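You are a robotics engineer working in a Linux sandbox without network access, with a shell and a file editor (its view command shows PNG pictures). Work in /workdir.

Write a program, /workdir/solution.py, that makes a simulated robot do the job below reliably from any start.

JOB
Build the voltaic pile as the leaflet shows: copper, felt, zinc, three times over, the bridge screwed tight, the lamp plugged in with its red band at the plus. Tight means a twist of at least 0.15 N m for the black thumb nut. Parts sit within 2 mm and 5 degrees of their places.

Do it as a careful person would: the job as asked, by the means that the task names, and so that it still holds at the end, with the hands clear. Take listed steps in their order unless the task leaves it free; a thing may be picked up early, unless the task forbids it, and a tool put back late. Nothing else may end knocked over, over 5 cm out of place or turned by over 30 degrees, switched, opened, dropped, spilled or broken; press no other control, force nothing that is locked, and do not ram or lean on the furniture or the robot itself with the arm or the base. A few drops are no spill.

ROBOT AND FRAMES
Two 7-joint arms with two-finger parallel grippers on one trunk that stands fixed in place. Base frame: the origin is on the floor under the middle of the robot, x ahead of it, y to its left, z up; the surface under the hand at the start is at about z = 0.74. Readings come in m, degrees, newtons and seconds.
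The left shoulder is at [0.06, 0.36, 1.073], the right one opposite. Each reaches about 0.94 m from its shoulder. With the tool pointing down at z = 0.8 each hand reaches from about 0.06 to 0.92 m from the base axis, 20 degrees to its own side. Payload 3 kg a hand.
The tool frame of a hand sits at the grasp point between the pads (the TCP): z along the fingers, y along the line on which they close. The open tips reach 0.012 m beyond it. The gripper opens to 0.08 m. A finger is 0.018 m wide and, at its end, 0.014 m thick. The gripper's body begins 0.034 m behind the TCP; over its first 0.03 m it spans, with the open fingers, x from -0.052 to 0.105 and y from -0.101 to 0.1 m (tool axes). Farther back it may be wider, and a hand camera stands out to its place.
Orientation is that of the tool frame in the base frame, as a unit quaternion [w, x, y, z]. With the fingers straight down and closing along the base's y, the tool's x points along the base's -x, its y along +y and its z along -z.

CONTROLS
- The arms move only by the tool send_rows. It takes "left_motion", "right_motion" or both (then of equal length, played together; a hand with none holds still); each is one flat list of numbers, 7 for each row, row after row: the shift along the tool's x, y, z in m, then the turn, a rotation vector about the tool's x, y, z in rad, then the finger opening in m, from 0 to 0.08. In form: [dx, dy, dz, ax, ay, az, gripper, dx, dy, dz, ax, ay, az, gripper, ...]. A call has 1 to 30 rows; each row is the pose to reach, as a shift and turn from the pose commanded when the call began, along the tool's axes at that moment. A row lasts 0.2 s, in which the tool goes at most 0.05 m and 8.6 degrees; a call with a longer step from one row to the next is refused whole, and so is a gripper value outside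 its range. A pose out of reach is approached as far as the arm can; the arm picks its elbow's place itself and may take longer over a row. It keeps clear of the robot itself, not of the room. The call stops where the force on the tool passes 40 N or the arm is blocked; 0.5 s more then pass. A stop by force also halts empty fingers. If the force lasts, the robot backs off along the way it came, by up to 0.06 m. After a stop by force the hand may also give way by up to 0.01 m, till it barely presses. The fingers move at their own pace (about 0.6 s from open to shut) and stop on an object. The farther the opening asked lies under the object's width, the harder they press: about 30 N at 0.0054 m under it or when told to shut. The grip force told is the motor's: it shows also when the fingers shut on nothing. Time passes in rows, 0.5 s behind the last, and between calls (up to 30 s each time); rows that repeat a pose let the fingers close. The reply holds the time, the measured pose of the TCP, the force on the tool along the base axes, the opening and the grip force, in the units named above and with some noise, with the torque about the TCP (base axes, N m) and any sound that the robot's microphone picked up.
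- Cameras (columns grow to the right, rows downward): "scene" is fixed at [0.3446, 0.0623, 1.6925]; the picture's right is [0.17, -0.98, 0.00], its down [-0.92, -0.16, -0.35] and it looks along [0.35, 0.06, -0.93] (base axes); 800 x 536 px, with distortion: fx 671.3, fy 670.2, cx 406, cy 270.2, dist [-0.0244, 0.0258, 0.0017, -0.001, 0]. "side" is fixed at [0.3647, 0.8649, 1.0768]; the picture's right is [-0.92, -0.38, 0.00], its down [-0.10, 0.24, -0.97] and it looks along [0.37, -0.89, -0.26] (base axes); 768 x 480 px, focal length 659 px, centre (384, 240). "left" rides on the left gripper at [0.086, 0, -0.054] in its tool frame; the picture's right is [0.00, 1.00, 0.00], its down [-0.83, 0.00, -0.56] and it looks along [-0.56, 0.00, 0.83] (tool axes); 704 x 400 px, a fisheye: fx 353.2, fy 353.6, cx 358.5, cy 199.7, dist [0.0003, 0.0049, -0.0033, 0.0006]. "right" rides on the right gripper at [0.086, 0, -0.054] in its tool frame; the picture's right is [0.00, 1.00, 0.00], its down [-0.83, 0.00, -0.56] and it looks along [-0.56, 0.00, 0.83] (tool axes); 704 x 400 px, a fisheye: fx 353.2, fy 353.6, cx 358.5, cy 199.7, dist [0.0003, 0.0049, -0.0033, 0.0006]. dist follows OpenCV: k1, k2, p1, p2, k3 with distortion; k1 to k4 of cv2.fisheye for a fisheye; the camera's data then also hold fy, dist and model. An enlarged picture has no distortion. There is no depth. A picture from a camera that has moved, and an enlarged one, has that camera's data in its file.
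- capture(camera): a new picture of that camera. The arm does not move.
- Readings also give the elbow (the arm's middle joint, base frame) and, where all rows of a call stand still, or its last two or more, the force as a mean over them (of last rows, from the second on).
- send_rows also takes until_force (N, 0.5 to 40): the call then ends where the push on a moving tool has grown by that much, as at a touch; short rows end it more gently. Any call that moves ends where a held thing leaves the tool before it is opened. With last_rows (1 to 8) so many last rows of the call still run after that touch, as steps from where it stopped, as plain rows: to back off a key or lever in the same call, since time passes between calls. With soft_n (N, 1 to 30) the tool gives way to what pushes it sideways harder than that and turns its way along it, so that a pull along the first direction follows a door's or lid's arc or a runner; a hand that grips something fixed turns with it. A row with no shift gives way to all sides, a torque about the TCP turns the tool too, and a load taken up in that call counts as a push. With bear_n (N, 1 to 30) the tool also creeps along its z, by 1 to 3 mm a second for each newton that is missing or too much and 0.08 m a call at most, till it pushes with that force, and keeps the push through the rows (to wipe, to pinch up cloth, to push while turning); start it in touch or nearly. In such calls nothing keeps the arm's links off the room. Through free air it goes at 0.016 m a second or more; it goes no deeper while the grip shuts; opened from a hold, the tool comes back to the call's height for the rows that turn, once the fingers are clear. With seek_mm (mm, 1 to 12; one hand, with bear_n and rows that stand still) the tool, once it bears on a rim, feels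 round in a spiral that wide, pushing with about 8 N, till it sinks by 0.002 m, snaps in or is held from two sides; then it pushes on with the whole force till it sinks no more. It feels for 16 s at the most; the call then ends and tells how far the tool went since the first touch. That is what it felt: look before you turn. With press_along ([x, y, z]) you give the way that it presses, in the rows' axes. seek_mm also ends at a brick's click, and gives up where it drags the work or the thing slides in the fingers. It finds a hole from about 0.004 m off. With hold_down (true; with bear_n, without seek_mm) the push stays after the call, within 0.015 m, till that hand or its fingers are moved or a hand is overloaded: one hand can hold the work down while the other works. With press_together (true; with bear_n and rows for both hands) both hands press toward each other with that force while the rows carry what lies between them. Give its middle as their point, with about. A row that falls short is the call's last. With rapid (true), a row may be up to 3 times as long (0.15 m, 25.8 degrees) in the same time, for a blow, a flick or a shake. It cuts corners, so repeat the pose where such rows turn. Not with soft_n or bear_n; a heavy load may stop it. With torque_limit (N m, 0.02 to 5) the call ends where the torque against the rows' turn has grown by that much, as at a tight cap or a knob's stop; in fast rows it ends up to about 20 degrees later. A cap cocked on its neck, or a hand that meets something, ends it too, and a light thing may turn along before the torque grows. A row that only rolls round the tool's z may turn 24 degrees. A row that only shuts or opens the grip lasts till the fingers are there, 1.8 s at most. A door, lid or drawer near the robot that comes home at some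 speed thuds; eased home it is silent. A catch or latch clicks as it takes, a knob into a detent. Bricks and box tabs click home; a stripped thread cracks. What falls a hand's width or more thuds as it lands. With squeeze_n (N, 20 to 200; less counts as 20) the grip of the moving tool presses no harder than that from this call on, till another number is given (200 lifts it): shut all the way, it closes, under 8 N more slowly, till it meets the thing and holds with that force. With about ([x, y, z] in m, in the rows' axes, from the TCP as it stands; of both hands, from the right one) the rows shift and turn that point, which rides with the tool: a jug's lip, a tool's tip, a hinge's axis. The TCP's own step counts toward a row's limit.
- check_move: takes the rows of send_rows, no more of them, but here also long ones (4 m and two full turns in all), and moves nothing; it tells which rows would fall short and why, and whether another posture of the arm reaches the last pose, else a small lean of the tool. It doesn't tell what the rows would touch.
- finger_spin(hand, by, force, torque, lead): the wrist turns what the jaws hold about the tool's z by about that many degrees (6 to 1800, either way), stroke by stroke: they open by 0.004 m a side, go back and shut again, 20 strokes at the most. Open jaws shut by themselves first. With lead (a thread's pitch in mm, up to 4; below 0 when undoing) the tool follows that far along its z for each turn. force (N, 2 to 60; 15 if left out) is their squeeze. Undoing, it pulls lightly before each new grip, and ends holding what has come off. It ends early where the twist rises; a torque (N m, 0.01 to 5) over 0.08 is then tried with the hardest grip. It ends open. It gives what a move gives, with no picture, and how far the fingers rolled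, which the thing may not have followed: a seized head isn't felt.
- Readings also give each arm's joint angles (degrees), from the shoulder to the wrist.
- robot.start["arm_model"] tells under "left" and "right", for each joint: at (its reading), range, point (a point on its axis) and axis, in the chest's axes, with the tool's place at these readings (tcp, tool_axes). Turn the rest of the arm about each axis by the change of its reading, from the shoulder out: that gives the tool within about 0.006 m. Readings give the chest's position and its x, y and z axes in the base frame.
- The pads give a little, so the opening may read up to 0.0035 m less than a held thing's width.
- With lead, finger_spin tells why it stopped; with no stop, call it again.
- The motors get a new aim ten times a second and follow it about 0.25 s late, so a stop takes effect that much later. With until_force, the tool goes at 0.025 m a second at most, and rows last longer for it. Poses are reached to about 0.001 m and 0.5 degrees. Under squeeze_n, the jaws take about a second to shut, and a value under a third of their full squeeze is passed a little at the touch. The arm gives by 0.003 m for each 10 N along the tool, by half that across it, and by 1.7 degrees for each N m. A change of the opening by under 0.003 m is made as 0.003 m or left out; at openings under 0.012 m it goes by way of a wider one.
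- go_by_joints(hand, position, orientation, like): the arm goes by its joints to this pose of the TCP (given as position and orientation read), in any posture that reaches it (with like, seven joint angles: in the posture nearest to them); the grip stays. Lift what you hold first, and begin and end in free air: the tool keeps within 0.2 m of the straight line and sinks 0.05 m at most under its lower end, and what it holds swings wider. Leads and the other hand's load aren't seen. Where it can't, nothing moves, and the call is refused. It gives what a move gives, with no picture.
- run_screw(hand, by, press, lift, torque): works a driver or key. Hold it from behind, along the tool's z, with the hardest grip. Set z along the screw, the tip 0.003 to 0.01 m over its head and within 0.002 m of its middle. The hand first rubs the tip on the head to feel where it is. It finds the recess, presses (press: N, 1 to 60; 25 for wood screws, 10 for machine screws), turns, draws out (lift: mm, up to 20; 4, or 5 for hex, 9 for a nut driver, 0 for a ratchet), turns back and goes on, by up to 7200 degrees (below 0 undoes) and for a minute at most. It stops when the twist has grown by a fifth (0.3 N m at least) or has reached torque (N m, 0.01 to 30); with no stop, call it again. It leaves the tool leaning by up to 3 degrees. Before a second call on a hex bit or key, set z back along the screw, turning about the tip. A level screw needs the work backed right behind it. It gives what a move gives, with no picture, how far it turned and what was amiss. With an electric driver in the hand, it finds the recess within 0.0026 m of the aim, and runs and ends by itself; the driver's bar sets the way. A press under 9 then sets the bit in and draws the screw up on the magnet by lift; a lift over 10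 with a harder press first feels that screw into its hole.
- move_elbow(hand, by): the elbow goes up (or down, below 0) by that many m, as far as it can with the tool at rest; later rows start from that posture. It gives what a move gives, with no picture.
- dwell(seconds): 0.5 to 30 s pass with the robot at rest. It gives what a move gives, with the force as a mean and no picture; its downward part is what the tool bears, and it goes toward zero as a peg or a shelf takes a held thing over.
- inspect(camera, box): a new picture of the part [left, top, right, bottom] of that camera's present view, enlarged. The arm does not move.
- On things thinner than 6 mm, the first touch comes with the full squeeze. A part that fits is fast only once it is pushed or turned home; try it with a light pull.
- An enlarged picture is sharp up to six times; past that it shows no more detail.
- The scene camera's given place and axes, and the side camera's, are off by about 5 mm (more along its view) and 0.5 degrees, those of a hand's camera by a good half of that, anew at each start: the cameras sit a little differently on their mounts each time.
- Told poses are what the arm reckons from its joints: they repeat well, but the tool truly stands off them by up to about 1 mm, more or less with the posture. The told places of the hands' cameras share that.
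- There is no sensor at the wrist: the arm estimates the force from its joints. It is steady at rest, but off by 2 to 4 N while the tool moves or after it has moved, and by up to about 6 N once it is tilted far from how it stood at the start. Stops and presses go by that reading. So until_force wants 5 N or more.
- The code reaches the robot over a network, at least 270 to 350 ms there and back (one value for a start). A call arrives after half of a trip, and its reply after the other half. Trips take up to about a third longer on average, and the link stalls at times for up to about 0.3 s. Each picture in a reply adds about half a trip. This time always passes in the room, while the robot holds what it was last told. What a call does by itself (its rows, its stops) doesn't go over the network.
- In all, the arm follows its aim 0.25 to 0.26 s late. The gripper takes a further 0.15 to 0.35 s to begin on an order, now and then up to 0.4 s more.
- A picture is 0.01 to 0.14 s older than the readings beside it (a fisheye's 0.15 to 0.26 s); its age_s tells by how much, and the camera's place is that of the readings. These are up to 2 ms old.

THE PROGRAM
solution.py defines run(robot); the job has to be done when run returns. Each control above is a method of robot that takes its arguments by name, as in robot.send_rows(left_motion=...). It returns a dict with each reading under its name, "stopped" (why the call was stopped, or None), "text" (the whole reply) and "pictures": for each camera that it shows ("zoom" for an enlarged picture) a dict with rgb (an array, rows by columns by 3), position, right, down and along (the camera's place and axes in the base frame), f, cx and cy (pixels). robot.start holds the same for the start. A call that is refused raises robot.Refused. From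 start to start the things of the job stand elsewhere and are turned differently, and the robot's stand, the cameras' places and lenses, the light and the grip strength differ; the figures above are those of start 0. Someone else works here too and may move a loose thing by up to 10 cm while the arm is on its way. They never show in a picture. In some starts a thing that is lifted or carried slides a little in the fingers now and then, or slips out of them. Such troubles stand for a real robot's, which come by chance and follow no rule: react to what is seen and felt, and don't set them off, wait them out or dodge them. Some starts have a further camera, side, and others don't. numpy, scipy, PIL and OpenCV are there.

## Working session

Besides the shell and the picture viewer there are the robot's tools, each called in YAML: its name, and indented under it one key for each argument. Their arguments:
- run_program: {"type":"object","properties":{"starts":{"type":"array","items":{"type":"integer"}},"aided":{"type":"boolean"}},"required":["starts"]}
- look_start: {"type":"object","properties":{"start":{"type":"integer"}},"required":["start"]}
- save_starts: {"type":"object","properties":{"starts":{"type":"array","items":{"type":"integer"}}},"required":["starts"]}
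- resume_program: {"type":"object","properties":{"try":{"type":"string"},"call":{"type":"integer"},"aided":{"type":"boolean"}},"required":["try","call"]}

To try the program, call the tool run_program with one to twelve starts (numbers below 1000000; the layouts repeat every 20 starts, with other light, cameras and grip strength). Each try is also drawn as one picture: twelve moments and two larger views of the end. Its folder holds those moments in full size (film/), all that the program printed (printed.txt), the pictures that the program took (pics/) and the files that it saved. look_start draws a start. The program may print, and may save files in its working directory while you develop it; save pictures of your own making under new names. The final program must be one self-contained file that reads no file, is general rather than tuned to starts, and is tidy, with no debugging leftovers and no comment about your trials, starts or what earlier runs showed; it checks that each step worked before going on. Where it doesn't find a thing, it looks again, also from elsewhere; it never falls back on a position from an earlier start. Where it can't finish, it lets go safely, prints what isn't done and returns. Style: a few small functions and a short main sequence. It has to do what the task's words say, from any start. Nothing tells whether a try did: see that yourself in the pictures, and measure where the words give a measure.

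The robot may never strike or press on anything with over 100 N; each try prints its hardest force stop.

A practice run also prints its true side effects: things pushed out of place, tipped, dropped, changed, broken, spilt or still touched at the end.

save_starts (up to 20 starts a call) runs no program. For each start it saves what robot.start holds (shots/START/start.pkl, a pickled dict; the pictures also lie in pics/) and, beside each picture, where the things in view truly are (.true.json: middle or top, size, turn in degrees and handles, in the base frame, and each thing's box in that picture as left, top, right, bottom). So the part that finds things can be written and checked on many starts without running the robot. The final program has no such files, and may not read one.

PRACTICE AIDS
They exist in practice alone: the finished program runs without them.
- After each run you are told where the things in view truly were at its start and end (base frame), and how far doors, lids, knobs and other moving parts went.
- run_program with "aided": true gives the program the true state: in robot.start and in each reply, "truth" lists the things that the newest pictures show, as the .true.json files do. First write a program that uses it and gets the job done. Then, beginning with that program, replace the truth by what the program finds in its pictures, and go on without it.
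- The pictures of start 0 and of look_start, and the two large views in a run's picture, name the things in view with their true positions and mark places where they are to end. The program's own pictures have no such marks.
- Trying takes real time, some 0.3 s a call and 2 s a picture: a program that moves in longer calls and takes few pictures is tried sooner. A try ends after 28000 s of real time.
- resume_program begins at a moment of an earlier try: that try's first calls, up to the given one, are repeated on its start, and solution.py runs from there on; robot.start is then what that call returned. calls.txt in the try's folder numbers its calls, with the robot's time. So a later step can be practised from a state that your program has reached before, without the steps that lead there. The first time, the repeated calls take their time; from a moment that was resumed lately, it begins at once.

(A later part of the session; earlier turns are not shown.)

```bash
cd /workdir/dev; cat p3_vision.py p4_arm.py
```

```text
# ---------------------------------------------------------------- seeing

FLAT, LEANING = np.array([3, 3, 0.1, 0.05, 0.05, 5]), np.array([4, 4, 4, 14, 14, 6])     # how far a guess may be off


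def tones(rgb):
    """Lightness, redness and yellowness."""
    q = np.log(np.maximum(rgb, 0) + 6)
    return q.mean(-1), q[..., 0] - q[..., 1], (q[..., 0] + q[..., 1]) / 2 - q[..., 2]


def ramp(value, low, high):
    return np.clip((value - low) / (high - low), 0, 1)


class View:
    """A picture of a hand camera. base and fix correct its told pose; wood is the table's tint in it."""

    def __init__(self, picture, base=np.eye(4), fix=np.eye(4), wood=None):
        axes = np.column_stack([picture["right"], picture["down"], picture["along"]])
        self.told = base @ pose(picture["position"], Rotation.from_matrix(axes).as_matrix())
        self.pose = self.told @ fix
        self.focal = np.array([picture["f"], picture.get("fy", picture["f"])])
        self.centre = np.array([picture["cx"], picture["cy"]]) - 0.25
        self.fisheye = [*picture["dist"][::-1], 1] if picture.get("model") == "fisheye" else None
        self.image = cv2.GaussianBlur(picture["rgb"].astype(np.float32), (0, 0), 0.7)
        self.size = np.array(self.image.shape[1::-1])
        light, red, yellow = tones(self.image)
        self.wood = wood or (np.median(red[:230, 100:-100]), np.median(yellow[:230, 100:-100]))
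        red, yellow = red - self.wood[0], yellow - self.wood[1]
        wooden = (abs(red - 0.05) < 0.12) & (abs(yellow - 0.08) < 0.17)
        light = light - np.median(light[wooden] if wooden.any() else light)
        grey = ramp(yellow, -0.1, -0.2) * ramp(yellow, -0.7, -0.55) * ramp(red, 0.05, -0.05)
        glare = ramp(self.image[..., 0], 235, 250) * ramp(light, 0.1, 0.2) * ramp(yellow, -0.12, -0.02)
        brass, scarlet = ramp(yellow - red, 0.25, 0.45), ramp(red - yellow, 0.1, 0.3) * ramp(red, 0.1, 0.25)
        copper = np.maximum(ramp(red + yellow, 0.38, 0.5), glare) * (1 - brass) * (1 - scarlet)
        self.colours = np.stack([grey, grey * ramp(light, -0.15, -0.35), ramp(light, -1.3, -1.9), grey * ramp(light, -0.7, -0.5),
                                 ramp(yellow, -0.55, -0.7), copper, np.maximum(brass, 0.6 * glare), scarlet])

    def project(self, points):
        c = (points - self.pose[:3, 3]) @ self.pose[:3, :3]
        if self.fisheye is None:
            scale = 1 / np.maximum(c[..., 2], MM)
        else:
            r = np.hypot(c[..., 0], c[..., 1]) + 1e-12
            theta = np.arctan2(r, c[..., 2])
            scale = theta * np.polyval(self.fisheye, theta ** 2) / r
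        return c[..., :2] * scale[..., None] * self.focal + self.centre

    def inside(self, pixels, margin=3):
        return ((pixels > margin) & (pixels < self.size - 1 - margin)).all(-1)

    def colour_at(self, colour, points):
        """How much the points look like that colour class, from 0 to 1; 0.4 out of view."""
        pixels = self.project(points)
        col, row = np.moveaxis(np.clip(pixels + 0.5, 0, self.size - 1).astype(int), -1, 0)
        return np.where(self.inside(pixels, 0), self.colours[colour, row, col], 0.4)


def paint_match(view, model, poses):
    """For each pose: the area that has the model's colours less the area that hasn't, and the share that has."""
    points = carry(poses, model.paint[:, :3])
    to_eye = view.pose[:3, 3] - points
    facing = np.sum(model.paint[:, 3:6] @ np.swapaxes(poses[..., :3, :3], -1, -2) * to_eye, -1)
    area = model.paint[:, 6] * np.maximum(facing, 0) / np.linalg.norm(to_eye, axis=-1) ** 3
    right = np.sum(area * view.colour_at(model.paint[:, 7].astype(int), points), -1)
    return 2 * right - area.sum(-1), right / (area.sum(-1) + 1e-9)


def edge_points(view, edges, T):
    """Where the edges lie as the camera sees them, their outward directions, and which are visible."""
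    R = T[:3, :3].T
    points = carry(T, edges[:, :3])
    to_eye = unit(view.pose[:3, 3] - points)
    outward = unit(np.cross(edges[:, 3:6] @ R, to_eye))
    visible = (np.sum(edges[:, 6:9] @ R * to_eye, 1) >= 0) & (np.sum(edges[:, 9:12] @ R * to_eye, 1) <= 0)
    return points + outward * edges[:, 15:], outward, visible


def seek_edges(view, edges, T, reach):
    """Looks across each edge, reach mm to both sides. Gives for the edges that it finds: their rows,
    the pixels found, the normals and the pixels per mm; and how many edges were in view."""
    points, outward, visible = edge_points(view, edges, T)
    pixels = view.project(points)
    visible &= view.inside(pixels)
    tangent = unit(view.project(points + edges[:, 3:6] @ T[:3, :3].T * MM) - pixels)
    normal = tangent[:, ::-1] * [1, -1]
    scale = np.sum(normal * (view.project(points + outward * MM) - pixels), 1)
    normal, scale = normal * np.sign(scale)[:, None], np.abs(scale) + 1e-9
    n = int(np.clip(2 * reach * np.median(scale), 3, 120)) + 3
    across = np.arange(-n, n + 1) / 2
    strip = (pixels[:, None] + across[:, None] * normal[:, None]).astype(np.float32)
    profile = sum(cv2.remap(view.image, strip + np.float32(side * tangent[:, None]), None, cv2.INTER_CUBIC,
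                            borderMode=cv2.BORDER_REPLICATE) for side in (-1.5, 0, 1.5)) / 3
    slope, colour, across = (profile[:, :-4] - profile[:, 4:]) / 2, edges[:, 12:15], across[3:-3]
    strength = np.where(colour.any(1)[:, None], np.einsum("nsc,nc->ns", slope, colour), np.linalg.norm(slope, axis=2))
    before, here, after = strength[:, :-2], strength[:, 1:-1], strength[:, 2:]
    peaks = np.where((here >= before) & (here > after) & (here > 3), here * np.exp(-(across / across[-1]) ** 2), 0)
    found = visible & peaks.any(1)
    best = peaks.argmax(1)[found]
    a, b, c = before[found, best], here[found, best], after[found, best]
    offset = across[best] + (a - c) / (a - 2 * b + c) / 4
    return edges[found], pixels[found] + offset[:, None] * normal[found], normal[found], scale[found], visible.sum()


def fit(view, model, start, spread, reaches=(3, 2, 1, 0.6), axes=np.eye(3)):
    """Fits the model's edges to the picture. spread tells how far start may be off (mm and degrees, along axes).
    Gives the pose and the share of the edges in view that fit."""
    x, prior = np.zeros(6), 1 / np.square(spread)
    for reach in reaches:
        rows, pixels, normal, scale, in_view = seek_edges(view, model.edges, nudge(start, x, axes), reach)
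        if len(rows) < 12:
            return start, 0.0

        def misses(step):
            seen = view.project(edge_points(view, rows, nudge(start, step, axes))[0])
            return np.sum((seen - pixels) * normal, 1) / scale

        noise = 0.1 + 0.3 / scale
        miss = misses(x)
        J = np.column_stack([(misses(x + 0.01 * e) - miss) / 0.01 for e in np.eye(6)])
        for _ in range(5):
            weight = 40 / len(rows) / noise ** 2 / (1 + (miss / np.maximum(noise, reach / 4)) ** 2)
            step = -np.linalg.solve(J.T * weight @ J + np.diag(prior), J.T @ (weight * miss) + prior * x)
            x, miss = x + step, miss + J @ step
    return nudge(start, x, axes), np.sum(abs(miss) < 0.2 + 0.4 / scale) / max(in_view, len(model.edges) / 8)


def best_fit(view, model, start, spread, axes=np.eye(3), enough=0.7):
    """Like fit, but begins anew from poses round about for as long as the result is poor."""
    random, best = np.random.default_rng(0), (start, 0.0)
    for tries in range(16):
        begin = nudge(start, random.normal(size=6) * spread * min(tries, 1), axes)
        best = max(best, fit(view, model, begin, spread, (4, 2.5, 1.5, 1, 0.6), axes), key=lambda found: found[1])
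        if best[1] > enough:
            break
    return best


def seeds(view, model, colour, around, radius):
    """Spots like the model's of that colour, as points at the height of its top."""
    size = model.spots[colour]
    step = max(2, size / 10)
    span = np.arange(-radius - 3 * size, radius + 3 * size, step) * MM
    grid = np.stack(np.broadcast_arrays(around[0] + span[:, None], around[1] + span,
                                        TABLE + (model.levels[0] + 2 * model.half[2]) * MM), -1)
    plane = view.colour_at(colour, grid).astype(np.float32)
    spot = cv2.GaussianBlur(plane, (0, 0), 0.5 * size / step) - cv2.GaussianBlur(plane, (0, 0), 1.3 * size / step)
    peaks = (spot == maximum_filter(spot, int(2 * size / step))) & (spot > 0.12)
    peaks &= view.inside(view.project(grid)) & (np.linalg.norm(grid[..., :2] - around[:2], axis=-1) < radius * MM)
    return grid[peaks][np.argsort(-spot[peaks])[:10]]


def paint_fit(view, model, seed, rest):
    """The pose near a seed in which the model, resting in that way, covers its colours best."""
    size, random = max(model.half), np.random.default_rng(0)
    offsets = np.linspace(-1, 1, 7) * (18 if RED in model.spots else size / 4)
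    steps = [(dx, dy, 0, 0, 0, yaw) for dx, dy, yaw in product(offsets, offsets, model.turnings(rest, 15))]
    poses = nudge(pose((*seed[:2], TABLE + model.levels[0] * MM)), steps) @ rest
    for scale in 0.75 ** np.arange(9):
        best = poses[paint_match(view, model, poses)[0].argmax()]
        spread = np.array([size / 8, size / 8, 0, 0, 0, 5]) * scale
        poses = nudge(best, np.vstack([np.zeros(6), random.normal(size=(60, 6)) * spread]))
    return best


def rated(view, model, T, share, doubt):
    """A fitted pose with its quality."""
    return T, share * paint_match(view, model, T)[1] - doubt - (not -6 < model.level(T) < HOLDER_TOP + 1)


def settle(view, model, guess, unlikely):
    """Fits a thing that is seen about as guessed. Most likely it lies flat at a known height, but it may lean."""
    ray, fits = model.centre(guess) - view.pose[:3, 3], []
    for level in model.levels:
        start = shift(*ray / ray[2] * (level - model.level(guess))) @ guess
        for spread, doubt in ((FLAT, 0), (LEANING, 0.15)):
            T, share = fit(view, model, start, spread, (3, 2, 1.4, 1, 0.6))
            fits.append(rated(view, model, T, share, unlikely + doubt + 0.03 * (level != model.levels[0])))
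    return max(fits, key=lambda found: found[1])


def detect(view, model, around, radius, hints=()):
    """The things like the model within radius mm of a point: a list of (pose, quality), the best first."""
    guesses = [paint_fit(view, model, seed, rest) for colour in model.spots
               for seed, rest in product(seeds(view, model, colour, around, radius), model.rests)]
    found = [settle(view, model, guess, 0.04 * len(hints)) for guess in guesses if paint_match(view, model, guess)[1] > 0.45]
    found += [settle(view, model, levelled(T, 30), 0) for T in hints]
    kept = []
    for T, quality in sorted(found, key=lambda item: -item[1]):
        ray = model.centre(T) - view.pose[:3, 3]
        offsets = [np.cross(model.centre(other) - model.centre(T), unit(ray)) for other, _ in kept]
        if quality > 0.25 and all(np.linalg.norm(offset) > 1.8 * min(model.half[:2]) * MM for offset in offsets):
            kept.append((T, quality))
    return kept


# ---------------------------------------------------------------- one arm and its camera

CLEAR = TABLE + 0.1     # nothing of the kit reaches this height


def hand_pose(position, yaw, lean=0):
    """The tool pointing down. At yaw 0 its camera is on the robot's side; lean lifts the camera's side."""
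    return pose(position) @ turn("z", yaw) @ turn("y", 180 + lean)


def hand_shape(jaws):
    """Points on the fingers, palm, camera and wrist, in the tool frame."""
    j = jaws / 2
    sheets = [(-9, 9, j - 3, j + 14.5, 12), (-9, 9, j, j + 16, -7), (-10, 10, j, j + 27, -20),
              (-21, 21, 0, 101, -34), (-31, -31, 0, 101, -50), (31, 31, 0, 101, -50), (-52, -28, 0, 18, -43),
              (38, 66, 0, 5, -76), (74, 74, 0, 13, -61), (84, 84, 0, 13, -54), (94, 94, 0, 13, -47), (102, 102, 0, 13, -57),
              (109, 109, 0, 13, -68)]
    points = [(x, y * side, z) for x0, x1, y0, y1, z in sheets for side in (1, -1)
              for x in np.linspace(x0, x1, int(np.ceil((x1 - x0) / 9)) + 1)
              for y in np.linspace(y0, y1, int(np.ceil((y1 - y0) / 9)) + 1)]
    wrist = [(r * np.cos(a), r * np.sin(a), z) for r, z in ((48, -100), (65, -125), (70, -160), (70, -200), (70, -240))
             for a in np.arange(0, 6.2, 0.26)]
    return np.array(points + wrist) * MM


class Arm:
    def __init__(self, robot, side):
        self.robot, self.side, self.sign = robot, side, 1 if side == "left" else -1
        self.shoulder = np.add(robot.start["chest position"], [0.06, 0.36 * self.sign, 0])
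        self.base, self.fix, self.wood = np.eye(4), np.eye(4), None
        self.jaws, self.load, self.held, self.width = 80, None, None, 0     # of the part in the hand: kind, pose, width
        self.note(robot.start)
        self.lens = View(robot.start["pictures"][side])
        self.mount = inv(self.pose) @ self.lens.told

    def note(self, reply):
        w, x, y, z = reply[self.side + "_orientation"]
        self.pose = self.base @ pose(reply[self.side + "_position"], Rotation.from_quat([x, y, z, w]).as_matrix())
        self.opening, self.reply = reply[self.side + "_opening"] / MM, reply

    def bearing(self, point):
        ahead = point - self.shoulder
        return np.degrees(np.arctan2(ahead[..., 1], ahead[..., 0]))

    def twist(self, T):
        """How far the wrist is turned from the middle of its range, and the yaw counted from that middle."""
        middle = self.bearing(T[..., :3, 3]) - 45 * self.sign
        twist = (heading(T) - middle + 180) % 360 - 180
        return twist, middle + twist

    def strain(self, T):
        """How awkward each pose is for the arm; infinite where it is out of reach."""
        along = T[..., :3, 2]
        flange = T[..., :3, 3] - 0.207 * along - self.shoulder
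        wrist = flange - 0.088 * unit(flange - along * np.sum(flange * along, -1, keepdims=True))
        stretch = np.linalg.norm(wrist, axis=-1)
        fold = np.arccos(np.minimum(1, (stretch ** 2 + 0.0476) / (0.7856 * stretch)))
        slope = (np.arcsin(unit(wrist)[..., 2]) - fold - 0.21)[..., None]      # of the forearm, with the elbow up
        bend = np.sum(along * (unit(wrist * [1, 1, 0]) * np.sin(slope) - Z * np.cos(slope)), -1)
        tilt = angle(along, -Z)
        twist = abs(self.twist(T)[0]) + 0.6 * tilt
        cost = (twist / 120) ** 2 + (tilt / 25) ** 2 + 3 * ramp(stretch, 0.69, 0.712) ** 2
        return np.where((twist < 155) & (tilt < 62) & (stretch < 0.712) & (bend > 0.22), cost, np.inf)

    def send(self, poses, start, **options):
        """Plays the poses as rows; tells whether the call ran to its end."""
        steps = inv(start) @ np.array(poses)
        rows = np.column_stack([steps[:, :3, 3], Rotation.from_matrix(steps[:, :3, :3]).as_rotvec(),
                                np.full(len(steps), self.jaws * MM)])
        self.note(self.robot.send_rows(**{self.side + "_motion": rows.ravel().tolist()}, **options))
        stopped = self.reply["stopped"] or ""
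        if "left the tool" in stopped:
            self.note(self.robot.dwell(seconds=1.5))
        if self.load and self.opening < 0.7 * self.width:
            self.load = None
            self.grip(self.width + 12)
            raise Mishap("the part slipped out of the fingers")
        return not stopped

    def move(self, goal, pace=40, **options):
        """Goes straight to the goal at pace mm a row, turning the way that the wrist allows."""
        start = self.pose
        if gap(start, goal)[1] < 0.35:
            goal = pose(goal[:3, 3], start[:3, :3])
        spin = self.twist(goal)[1] - self.twist(start)[1]
        way, lean = difference(start, goal)[:3], difference(start, turn("z", -spin) @ goal)[3:]
        n = int(np.ceil(max(np.linalg.norm(way) / pace, (abs(spin) + np.linalg.norm(lean)) / 8, 0.1)))
        poses = [nudge(nudge(start, [*way * s, *lean * s]), [0, 0, 0, 0, 0, spin * s]) for s in np.arange(n + 1) / n]
        poses += [poses[-1]] * 4
        batch = 6 if np.linalg.norm(lean) > 32 else 18 if abs(spin) > 90 else 30
        for i in range(0, n, batch):
            if i and not options:
                self.lift_elbow()
            if not self.send(poses[i + 1:i + 1 + batch], poses[i], **options):
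                return False
        return True

    def rise(self, height, pace=40, **options):
        return self.move(shift(z=height) @ self.pose, pace, **options)

    def press(self, force, rows, **options):
        """Pushes straight down with that force."""
        self.send([self.pose] * rows, self.pose, bear_n=force, press_along=(-self.pose[2, :3]).tolist(), **options)

    def height_over(self, T):
        return (self.pose[2, 3] - T[2, 3]) / MM

    def underside(self, T):
        """The height of the lowest point of the hand and its load."""
        lowest = carry(T, hand_shape(self.jaws))[:, 2].min()
        return min(lowest, carry(T @ self.held, np.vstack(solids(self.load)))[:, 2].min()) if self.load else lowest

    def reach(self, goal):
        for pace in (30 if self.load else 45, 20):
            self.move(goal, pace)
            if (gap(self.pose, goal) < 4).all():
                return
        self.unwind()
        raise Mishap(f"the {self.side} hand didn't get where it was sent")

    def unwind(self):
        """Takes an arm whose wrist has flipped over back to the posture in which it began."""
        joints = self.side + "_joint angles"
        if abs(self.reply[joints][4]) > 110:
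            self.rise(max(0, 980 - self.pose[2, 3] / MM))
            with suppress(self.robot.Refused):
                self.note(self.robot.go_by_joints(hand=self.side, position=[0.5, 0.25 * self.sign, 1.0],
                                                  orientation=[0, 0, 1, 0], like=self.robot.start[joints]))

    def lift_elbow(self):
        """The elbow wanders sideways with use, where it could meet a wall."""
        ahead = unit((self.pose[:3, 3] - 0.2 * self.pose[:3, 2] - self.shoulder) * [1, 1, 0])
        if abs(np.cross(ahead, self.reply[self.side + "_elbow"] - self.shoulder)[2]) > 0.055:
            self.note(self.robot.move_elbow(hand=self.side, by=0.3))

    def travel(self, goal, jaws=None):
        """Goes to the goal by a way that leads over everything on the table; empty jaws open on the way."""
        height = CLEAR + max(T[2, 3] - self.underside(T) for T in (self.pose, goal))
        up, over = (shift(z=max(0, height - T[2, 3]) / MM) @ T for T in (self.pose, goal))
        far = apart(self.pose, goal) > 8 or gap(self.pose, goal)[1] > 8
        if far and gap(up, self.pose)[0] > 3:
            self.reach(up)
        if far:
            self.lift_elbow()
        if jaws and not self.load:
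            self.jaws = jaws
        if far and gap(over, goal)[0] > 3:
            self.reach(over)
        self.reach(goal)

    def grip(self, opening):
        self.jaws = opening
        self.send([self.pose] * 2, self.pose)

    def spin(self, force):
        """Screws what is between the jaws down by up to two turns. Gives the fingers' turn, and whether it got hard."""
        self.note(self.robot.finger_spin(hand=self.side, by=720, force=force, torque=TWIST, lead=PITCH))
        self.load, self.jaws = None, self.opening
        return self.reply.get("fingers rolled", 0), bool(re.search("twist|too hard", self.reply["stopped"] or ""))

    def let_go(self):
        opening, self.load = min(80, self.opening + (16 if self.load == "felt" else 10)), None
        self.grip(opening)

    def park(self):
        home = hand_pose((0.38, 0.03 + 0.41 * self.sign, 1.0), -30 * self.sign)
        if gap(self.pose, home)[0] > 20:
            self.travel(home)

    def watch(self, point, distance=280, yaw=0, lean=20):
        """Brings the camera to face the point from so many mm away, more slantwise where the reach is short."""
        for slant in sorted(range(-28, 44, 4), key=abs):
            T = turn("z", self.bearing(point)) @ turn("y", -slant) @ hand_pose((0, 0, 0), yaw, lean)
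            camera = T @ self.mount
            T[:3, 3] = point - unit(camera[:3, 2] - 0.15 * camera[:3, 1]) * distance * MM - camera[:3, 3]
            T[2, 3] += max(0, CLEAR - self.underside(T))
            if self.strain(T) < 4 + abs(slant) / 4:
                return self.travel(T, 80)
        raise Mishap(f"the {self.side} camera can't be brought there")

    def look(self, point=None, radius=None):
        """The whole picture, or an enlarged one of what lies within radius mm of the point."""
        if point is None:
            picture = self.robot.capture(camera=self.side)["pictures"][self.side]
        else:
            self.lens.pose = self.pose @ self.mount @ self.fix
            distance = np.linalg.norm(point - self.lens.pose[:3, 3]) / MM
            half = np.clip(self.lens.focal[0] * np.arctan2(radius, distance), 30, 199)
            middle = np.clip(self.lens.project(point), half, self.lens.size - half)
            box = [int(edge) for edge in (*middle - half, *middle + half)]
            picture = self.robot.inspect(camera=self.side, box=box)["pictures"]["zoom"]
        return View(picture, self.base, self.fix, self.wood)

    def look_at(self, model, T):
        return self.look(model.centre(T), min(130, 1.3 * max(model.half) + 10))


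def calibrate(arm, stand):
    """Finds how the camera truly sits on the hand, from five views of the stand. Gives the stand's pose."""
    views = []
    for distance, yaw, lean in ((244, 0, 0), (222, -60, 0), (240, 0, 30), (233, 30, -10), (220, 60, 25)):
        arm.watch(stand[:3, 3], distance, yaw - 20 * arm.sign, lean)
        views.append(arm.look(stand[:3, 3], 120))
    for spread in (5, 2, 1, 1):
        seen = []
        for view in views:
            view.pose = view.told @ arm.fix
            reaches = np.array([2, 1.4, 1, 0.6, 0.4, 0.3]) * (spread + 1)
            seen.append(inv(view.pose) @ fit(view, MODELS["stand"], stand, np.full(6, spread), reaches)[0])

        def misses(x):
            fix, place = nudge(np.eye(4), x[:6]), nudge(stand, [*x[6:9], 0, 0, x[9]])
            errors = [difference(place, view.told @ fix @ T) * [1, 1, 1, 2, 2, 2] for view, T in zip(views, seen)]
            return np.concatenate([*errors, x[:3] / 30, x[3:6] / 3])

        x = least_squares(misses, np.zeros(10), loss="soft_l1", f_scale=0.3).x
        arm.fix, stand = nudge(np.eye(4), x[:6]), nudge(stand, [*x[6:9], 0, 0, x[9]])
    if abs(misses(x)).mean() > 0.5:
        arm.fix = np.eye(4)
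        raise Mishap("the views of the stand don't agree")
    lift = shift(z=(TABLE - stand[2, 3]) / MM + STAND_TOP)
    arm.base = lift @ arm.base
    arm.note(arm.reply)
    return lift @ stand
```

```bash
cd /workdir/dev; cat p5_bench.py
```

```text
# ---------------------------------------------------------------- what stands and lies where

@dataclass(eq=False)
class Part:
    kind: str
    pose: np.ndarray
    quality: float = 1.0

    def has_strayed(self):
        model = MODELS[self.kind]
        return abs(model.level(self.pose) - model.levels[0]) > 2

    def overlaps(self, other):
        a, b = MODELS[self.kind], MODELS[other.kind]
        return np.hypot(*(a.centre(self.pose) - b.centre(other.pose))[:2]) < 0.7 * (min(a.half[:2]) + min(b.half[:2])) * MM


def leaflet_steps():
    """The parts in the order in which they go on, each with its seat on the stand."""
    steps, height = [], PLATE_TOP
    for kind in ("copper", "felt", "zinc") * 3:
        steps.append(Part(kind, shift(POST_X, 0, height)))
        height += 2 * MODELS[kind].half[2]
    steps.append(Part("bridge", shift((POST_X + STUD_X) / 2, 0, height)))
    steps += [Part("nut", shift(x, 0, height + 4)) for x in (POST_X, STUD_X)]
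    return steps + [Part("plug", shift(SOCKET_X))]


class Relief:
    """The heights of the things on the table. Behind them the leaflet leans back from x = wall."""
    CORNER, CELL = np.array([0.1, -0.9]), 2 * MM

    def __init__(self, things, wall):
        heights = np.full((900, 550), TABLE, np.float32)
        for points in sorted(things, key=lambda points: points[:, 2].max()):
            cv2.fillConvexPoly(heights, cv2.convexHull(self.cells(points)), points[:, 2].max())
        slope = TABLE + 1.25 * (self.CORNER[0] + np.arange(550) * self.CELL - wall)
        heights = np.maximum(heights, slope.astype(np.float32))
        self.layers = [cv2.dilate(heights, cv2.getStructuringElement(cv2.MORPH_ELLIPSE, (n, n))) for n in (3, 7)]

    def cells(self, points):
        return np.clip((points[..., :2] - self.CORNER) / self.CELL + 0.5, 0, (549, 899)).astype(np.int32)

    def room(self, poses, points):
        """For each pose, the least height of the points over what is under them (mm): closely and widely taken."""
        points = carry(poses.astype(np.float32), points.astype(np.float32))
        col, row = np.moveaxis(self.cells(points), -1, 0)
        return [(points[..., 2] - layer[row, col]).min(-1) / MM for layer in self.layers]


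class Bench:
    """The two arms, and all that they have seen."""

    def __init__(self, robot):
        self.arms = [Arm(robot, "left"), Arm(robot, "right")]
        self.todo, self.placed, self.loose, self.lost = leaflet_steps(), [], [], Counter()
        self.stand, self.holder, self.boards, self.wall = None, None, [], 1.0
        self.arm, self.aim, self.failed, self.tight = None, None, [], False
        self.last_seen = np.array([0.65, -0.4])

    def use(self, arm):
        for other in self.arms:
            if other is not arm:
                other.park()
        self.arm = arm
        return arm

    def arm_for(self, point):
        return self.arms[int(point[1] < 0.1)]

    def get_ready(self):
        for arm in self.arms:
            self.use(arm).watch(np.array([0.47, 0.2 * arm.sign, TABLE]))
            arm.wood = arm.look().wood
            self.stand = keep_trying(lambda: calibrate(arm, self.find_stand(arm)), 3)
        self.search()
        self.note_boards()
        if self.holder is None:
            raise Mishap("the bridge isn't to be seen")
        self.use(self.arm_for(self.holder[:3, 3])).watch(self.holder[:3, 3], 170)
        self.check_holder(self.arm)

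    def find_stand(self, arm):
        for x, y, yaw in ((0.65, 0.08, 0), (0.6, -0.05, 30), (0.6, 0.2, -30), (0.5, 0.08, 0)):
            spot = np.array([x, y, TABLE])
            arm.watch(spot, 300, yaw)
            for T, _ in detect(arm.look(), MODELS["stand"], spot, 280):
                T = levelled(T)
                T, share = best_fit(arm.look_at(MODELS["stand"], T), MODELS["stand"], T, np.array([3, 3, 3, 1, 1, 2]), enough=0.5)
                if share > 0.35:
                    return levelled(T)
        raise Mishap("the stand isn't to be seen")

    def check_stand(self, arm):
        """Measures the stand anew, and looks for it if it is gone. Gives the motion from its old pose to the new."""
        model, old = MODELS["stand"], self.stand
        T, share = best_fit(arm.look_at(model, old), model, old, np.array([2, 2, 0.2, 0.05, 0.05, 1]), enough=0.35)
        self.stand = T if share > 0.3 else self.find_stand(arm)
        self.stand[2, 3] = old[2, 3]
        return self.stand @ inv(old)

    def check_holder(self, arm):
        """Measures the plug's holder anew, unless it is hidden. Gives the motion from its old pose to the new."""
        model, old = MODELS["holder"], self.holder
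        T, share = best_fit(arm.look(old[:3, 3], 45), model, old, np.array([5, 5, 0.5, 0.05, 0.05, 3]))
        self.holder = T if share > 0.5 else old
        return self.holder @ inv(old)

    def free_spot(self, arm):
        """A pose of the hand, upright, over bare table."""
        relief, spots = self.relief(), [np.array([x, y * arm.sign, TABLE]) for x in (0.47, 0.41) for y in (0.2, 0.1, 0.3)]
        spot = max(spots, key=lambda spot: relief.room(pose(spot), np.vstack([drum(r) for r in range(0, 110, 10)]))[1])
        return hand_pose(spot, arm.bearing(spot))

    def over_stand(self, x, height, arms):
        """The arm that best reaches that point over the stand's middle line, and its pose with the jaws across the line."""
        hands = [hand_pose((self.stand @ shift(x, 0, height))[:3, 3], heading(self.stand) + yaw) for yaw in (0, 180)]
        return min(product(arms, hands), key=lambda way: (way[0].strain(way[1]), abs(way[0].twist(way[1])[0])))

    def missing(self):
        known = [part.kind for part in self.loose] + [arm.load for arm in self.arms]
        return Counter(step.kind for step in self.todo) - Counter(known)

    def search(self):
        """Looks the table over, beginning where something was last seen, till all parts are accounted for."""
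        inner = product((0.54, 0.73), (-0.32, -0.14, 0.04, 0.22, 0.4))
        outer = product((0.37, 0.63, 0.8), (-0.38, -0.22, -0.05, 0.13, 0.31, 0.5))
        for spots, yaw in (([self.last_seen] * bool(self.boards), 0), (inner, 0), (outer, 40)):
            for spot in sorted(spots, key=lambda spot: np.linalg.norm((spot - self.last_seen) * [1, 2])):
                self.lost &= self.missing()
                if self.missing() == self.lost:
                    return
                with suppress(Mishap):
                    self.scan(np.array([*spot, TABLE]), yaw)
        self.lost = self.missing()

    def scan(self, spot, yaw):
        """Renews what is known of the loose parts round a spot."""
        arm = self.use(self.arm_for(spot))
        arm.watch(spot, yaw=yaw * -arm.sign)
        view, found = arm.look(spot, 150), []
        for kind in Counter(step.kind for step in self.todo):
            for T, _ in detect(view, MODELS[kind], spot, 150):
                known = [part for part in self.loose if part.kind == kind and apart(part.pose, T) < 6 and part.quality > 0.6]
                if known or self.on_post(T):
                    found += known
                else:
                    found += [part for part in [self.look_closely(kind, T)] if part and part.quality > 0.45]
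        found += [part for part in self.loose if apart(part.pose, pose(spot)) > 90]
        self.loose = []
        for part in sorted(found, key=lambda part: -part.quality):
            if self.missing()[part.kind] and not any(map(part.overlaps, self.loose)):
                self.loose.append(part)

    def look_closely(self, kind, T):
        """The part that an enlarged picture shows at or near the pose, if any."""
        model = MODELS[kind]
        view = self.arm.look_at(model, T)
        for best in detect(view, model, model.centre(T), 35, [T]):
            leaning = rated(view, model, *best_fit(view, model, best[0], LEANING, enough=0.9), 0.15)
            T, quality = max(best, leaning, key=lambda found: found[1])
            while self.is_sunk(carry(T, model.body())):     # a picture tells the distance least well
                T = shift(*unit(view.pose[:3, 3] - T[:3, 3]) / 2) @ T
            return Part(kind, T, quality)

    def is_sunk(self, points):
        """Whether any of the points lies inside the table or the stand."""
        points = carry(inv(self.stand), points) / MM
        return (points[:, 2] + 0.3 < np.where((abs(points[:, :2]) < (106, 56)).all(1), 0, -STAND_TOP)).any()

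    def on_post(self, T):
        return any(apart(T, self.stand @ shift(x)) < 15 for x in (POST_X, STUD_X))

    def note_boards(self):
        """The boards, their pegs and the plug's holder are where the parts first lie on them."""
        for part in self.loose:
            foot = pose([*part.pose[:2, 3], TABLE])
            if part.kind == "bridge":
                foot = foot @ turn("z", (heading(part.pose) + 90) % 180 - 90)
                self.holder = foot @ shift(-119, -4.5, HOLDER_TOP) @ turn("z", 90)
                self.boards += [carry(foot @ shift(-50, 15), block(111, 91, BOARD_TOP)), carry(self.holder, block(15, 22))]
                self.boards += [carry(foot @ shift(x), block(3.5, 17, 23)) for x in (-26.5, 21.5)]
            elif part.kind in ("copper", "felt", "zinc"):
                self.boards += [carry(foot, block(38, 38, BOARD_TOP)), carry(foot, drum(11, 21))]
        self.wall = max([points[:, 0].max() + 0.012 for points in self.boards] + [self.stand[0, 3] + 0.11])

    def relief(self, without=None):
        things = [carry(self.stand, block(110, 60)), carry(self.stand @ shift(STUD_X), drum(8, 46.5))]
        things += [carry(self.stand @ shift(x), drum(4, POST_TOP)) for x in (POST_X, STUD_X)]
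        things += [carry(self.stand @ step.pose, solid) for step in self.placed for solid in solids(step.kind)]
        things += [carry(part.pose, solid) for part in self.loose if part is not without for solid in solids(part.kind)]
        wall = max([self.wall] + [part.pose[0, 3] + 0.022 for part in [*self.loose, without] if part])
        return Relief(things + self.boards, wall)


def keep_trying(action, times):
    for _ in range(times - 1):
        try:
            return action()
        except Mishap as mishap:
            print(f"Trying again: {mishap}.")
    return action()


# ---------------------------------------------------------------- choosing hands and grips

def grips(kind):
    """The ways to hold a part: poses of the tool in the part's frame, and how little each one is liked."""
    model, ways = MODELS[kind], []

    def add(jaws, lean, bite, aside=0.0, dislike=0.0):     # the fingertips go bite mm past the part's middle
        grip = shift(*model.middle) @ jaws @ turn("y", 180 + lean) @ shift(aside, 0, bite - 12)
        ways.append((grip, dislike + 0.2 * abs(bite - 3.5) + abs(aside) / 5 + abs(jaws[0, 3]) / MM / 20))

    if kind == "plug":
        for yaw, lean, bite in product(range(0, 360, 90), range(0, 360, 10), (5.5, 3, 0.5)):
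            add(turn("z", yaw), lean, bite, dislike=yaw % 180 > 0)
        for roll, lean in product((90, -90), range(0, 360, 15)):     # by its rim, clear of the lamp and the pins
            add(turn("x", roll), lean, -max(5.5, 3.5 + 9.5 * abs(np.cos(np.radians(lean)))))
    else:
        holds = {"bridge": [shift(x) for x in (0, -5, 5, -38, 38)], "nut": [np.eye(4), turn("y", 180)]}
        for jaws, lean in product(holds.get(kind, [np.eye(4)]), range(-50, 60, 10)):
            low = (model.half[2] - 1 - 4 * abs(np.sin(np.radians(lean)))) / np.cos(np.radians(lean))
            bite, aside = (3.5, 3) if kind == "nut" else (4, 5)
            add(jaws, lean, bite)
            add(jaws, lean, min(bite - 1, low), aside * np.sign(lean))     # with the tips' corners, off a flat top
    return map(np.array, zip(*ways))


def jaws_for(kind, grip):
    """The opening that clears the part."""
    model = MODELS[kind]
    across = abs(grip[..., :3, 1]) if model.symmetry > 1 else Y
    return 2 * across @ model.half + 8


class Route:
    """The ways to get a part to its seat. It may be put down and taken anew on the bare table in front,
    to change hands or the grip, and the plug also upright in its holder."""

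    def __init__(self, bench, step, source=None):
        self.bench, self.kind, self.relief = bench, step.kind, bench.relief(source)
        model = MODELS[step.kind]
        tips = (0, 10, -10) if step.kind == "nut" else (0,)     # set down so tipped, a nut falls onto its side or collar
        self.turns = np.array([turn("z", a) @ turn("y", tip) for tip in tips for a in range(0, 360, max(model.symmetry, 15))])
        self.tipped = np.where(self.turns[:, 2, 2:3] < 0.99, np.inf, 0)
        seat = step.pose if step.kind in ("nut", "plug") else shift(step.pose[0, 3] / MM, 0, POST_TOP - ON_POST)
        stops = [("seat", bench.stand @ seat)]
        if step.kind == "plug":
            stops += [("holder", bench.holder @ shift(z=3) @ turn("z", a)) for a in (0, 180)]
        for y in (-0.18, 0.03, 0.24):
            spots = [pose((x, y, TABLE)) for x in (0.47, 0.41)]
            free = [T for T in spots if self.relief.room(T, np.vstack([drum(r) for r in range(0, 70, 10)]))[1] > -1]
            places = [T @ turn("z", a) @ rest for T, rest in product(free[:1], model.rests) for a in model.turnings(rest, 30)]
            stops += [("table", T) for T in places if model.level(T) < 1]
        self.names, self.stops = np.array([name for name, _ in stops]), np.array([T for _, T in stops])
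        self.grips, dislikes = grips(step.kind)
        costs = np.array([self.stop_costs(arm, self.grips) for arm in bench.arms])     # arm, stop, turn, grip
        put, take = costs.min(2), (costs + self.tipped).min(2)
        self.to_go = np.where(self.names == "seat", 0, np.inf)
        for _ in range(4):
            self.in_hand = (put + self.to_go[:, None]).min(1) + dislikes
            self.to_go = np.minimum(self.to_go, 6 + (take + self.in_hand[:, None]).min((0, 2)))

    def costs(self, arm, places, grips):
        """How awkward it is to hold the part at each place, in each of its like turns, with each grip."""
        hands = places[:, None, None] @ self.turns[:, None] @ grips
        costs = arm.strain(hands)
        jaws = np.broadcast_to(jaws_for(self.kind, grips).round(), costs.shape)
        for opening in np.unique(jaws):
            open_to = np.isfinite(costs) & (jaws == opening)
            close, wide = self.relief.room(hands[open_to], hand_shape(opening))
            costs[open_to] += np.where(close > 0.4, 2 * ramp(wide, 0.4, -2) + 0.5 * ramp(wide, 4, 0), np.inf)
        for side, T in self.bench.failed:
            near = (np.linalg.norm(hands[..., :3, 3] - T[:3, 3], axis=-1) < 0.02) & (angle(hands[..., :3, 0], T[:3, 0]) < 25)
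            costs += 3 * near * (side == arm.side)
        return costs

    def stop_costs(self, arm, grips):
        costs = self.costs(arm, self.stops, grips) + 2 * np.isinf(self.tipped)
        tilt = angle(grips[:, :3, 2], -Z)
        centred = np.linalg.norm(grips[:, :2, 3], axis=1) < 2 * MM
        costs[0] += np.where((tilt < 4) & centred if self.kind == "nut" else tilt < 32, self.tipped, np.inf)
        return costs

    def best_pick(self, part):
        """The cost, the arm and the grip for taking the part from where it lies."""
        costs = np.array([self.costs(arm, part.pose[None], self.grips)[0] for arm in self.bench.arms])
        costs += self.in_hand[:, None] + self.tipped
        arm, copy, grip = np.unravel_index(costs.argmin(), costs.shape)
        return costs.min(), self.bench.arms[arm], self.turns[copy] @ self.grips[grip]

    def best_stop(self, arm):
        """Where the part in the hand should go next: the stop's name and the part's pose there."""
        costs = self.stop_costs(arm, inv(arm.held)[None])[..., 0] + self.to_go[:, None]
        stop, copy = np.unravel_index(costs.argmin(), costs.shape)
        return (self.names[stop], self.stops[stop] @ self.turns[copy]) if np.isfinite(costs.min()) else (None, None)
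```

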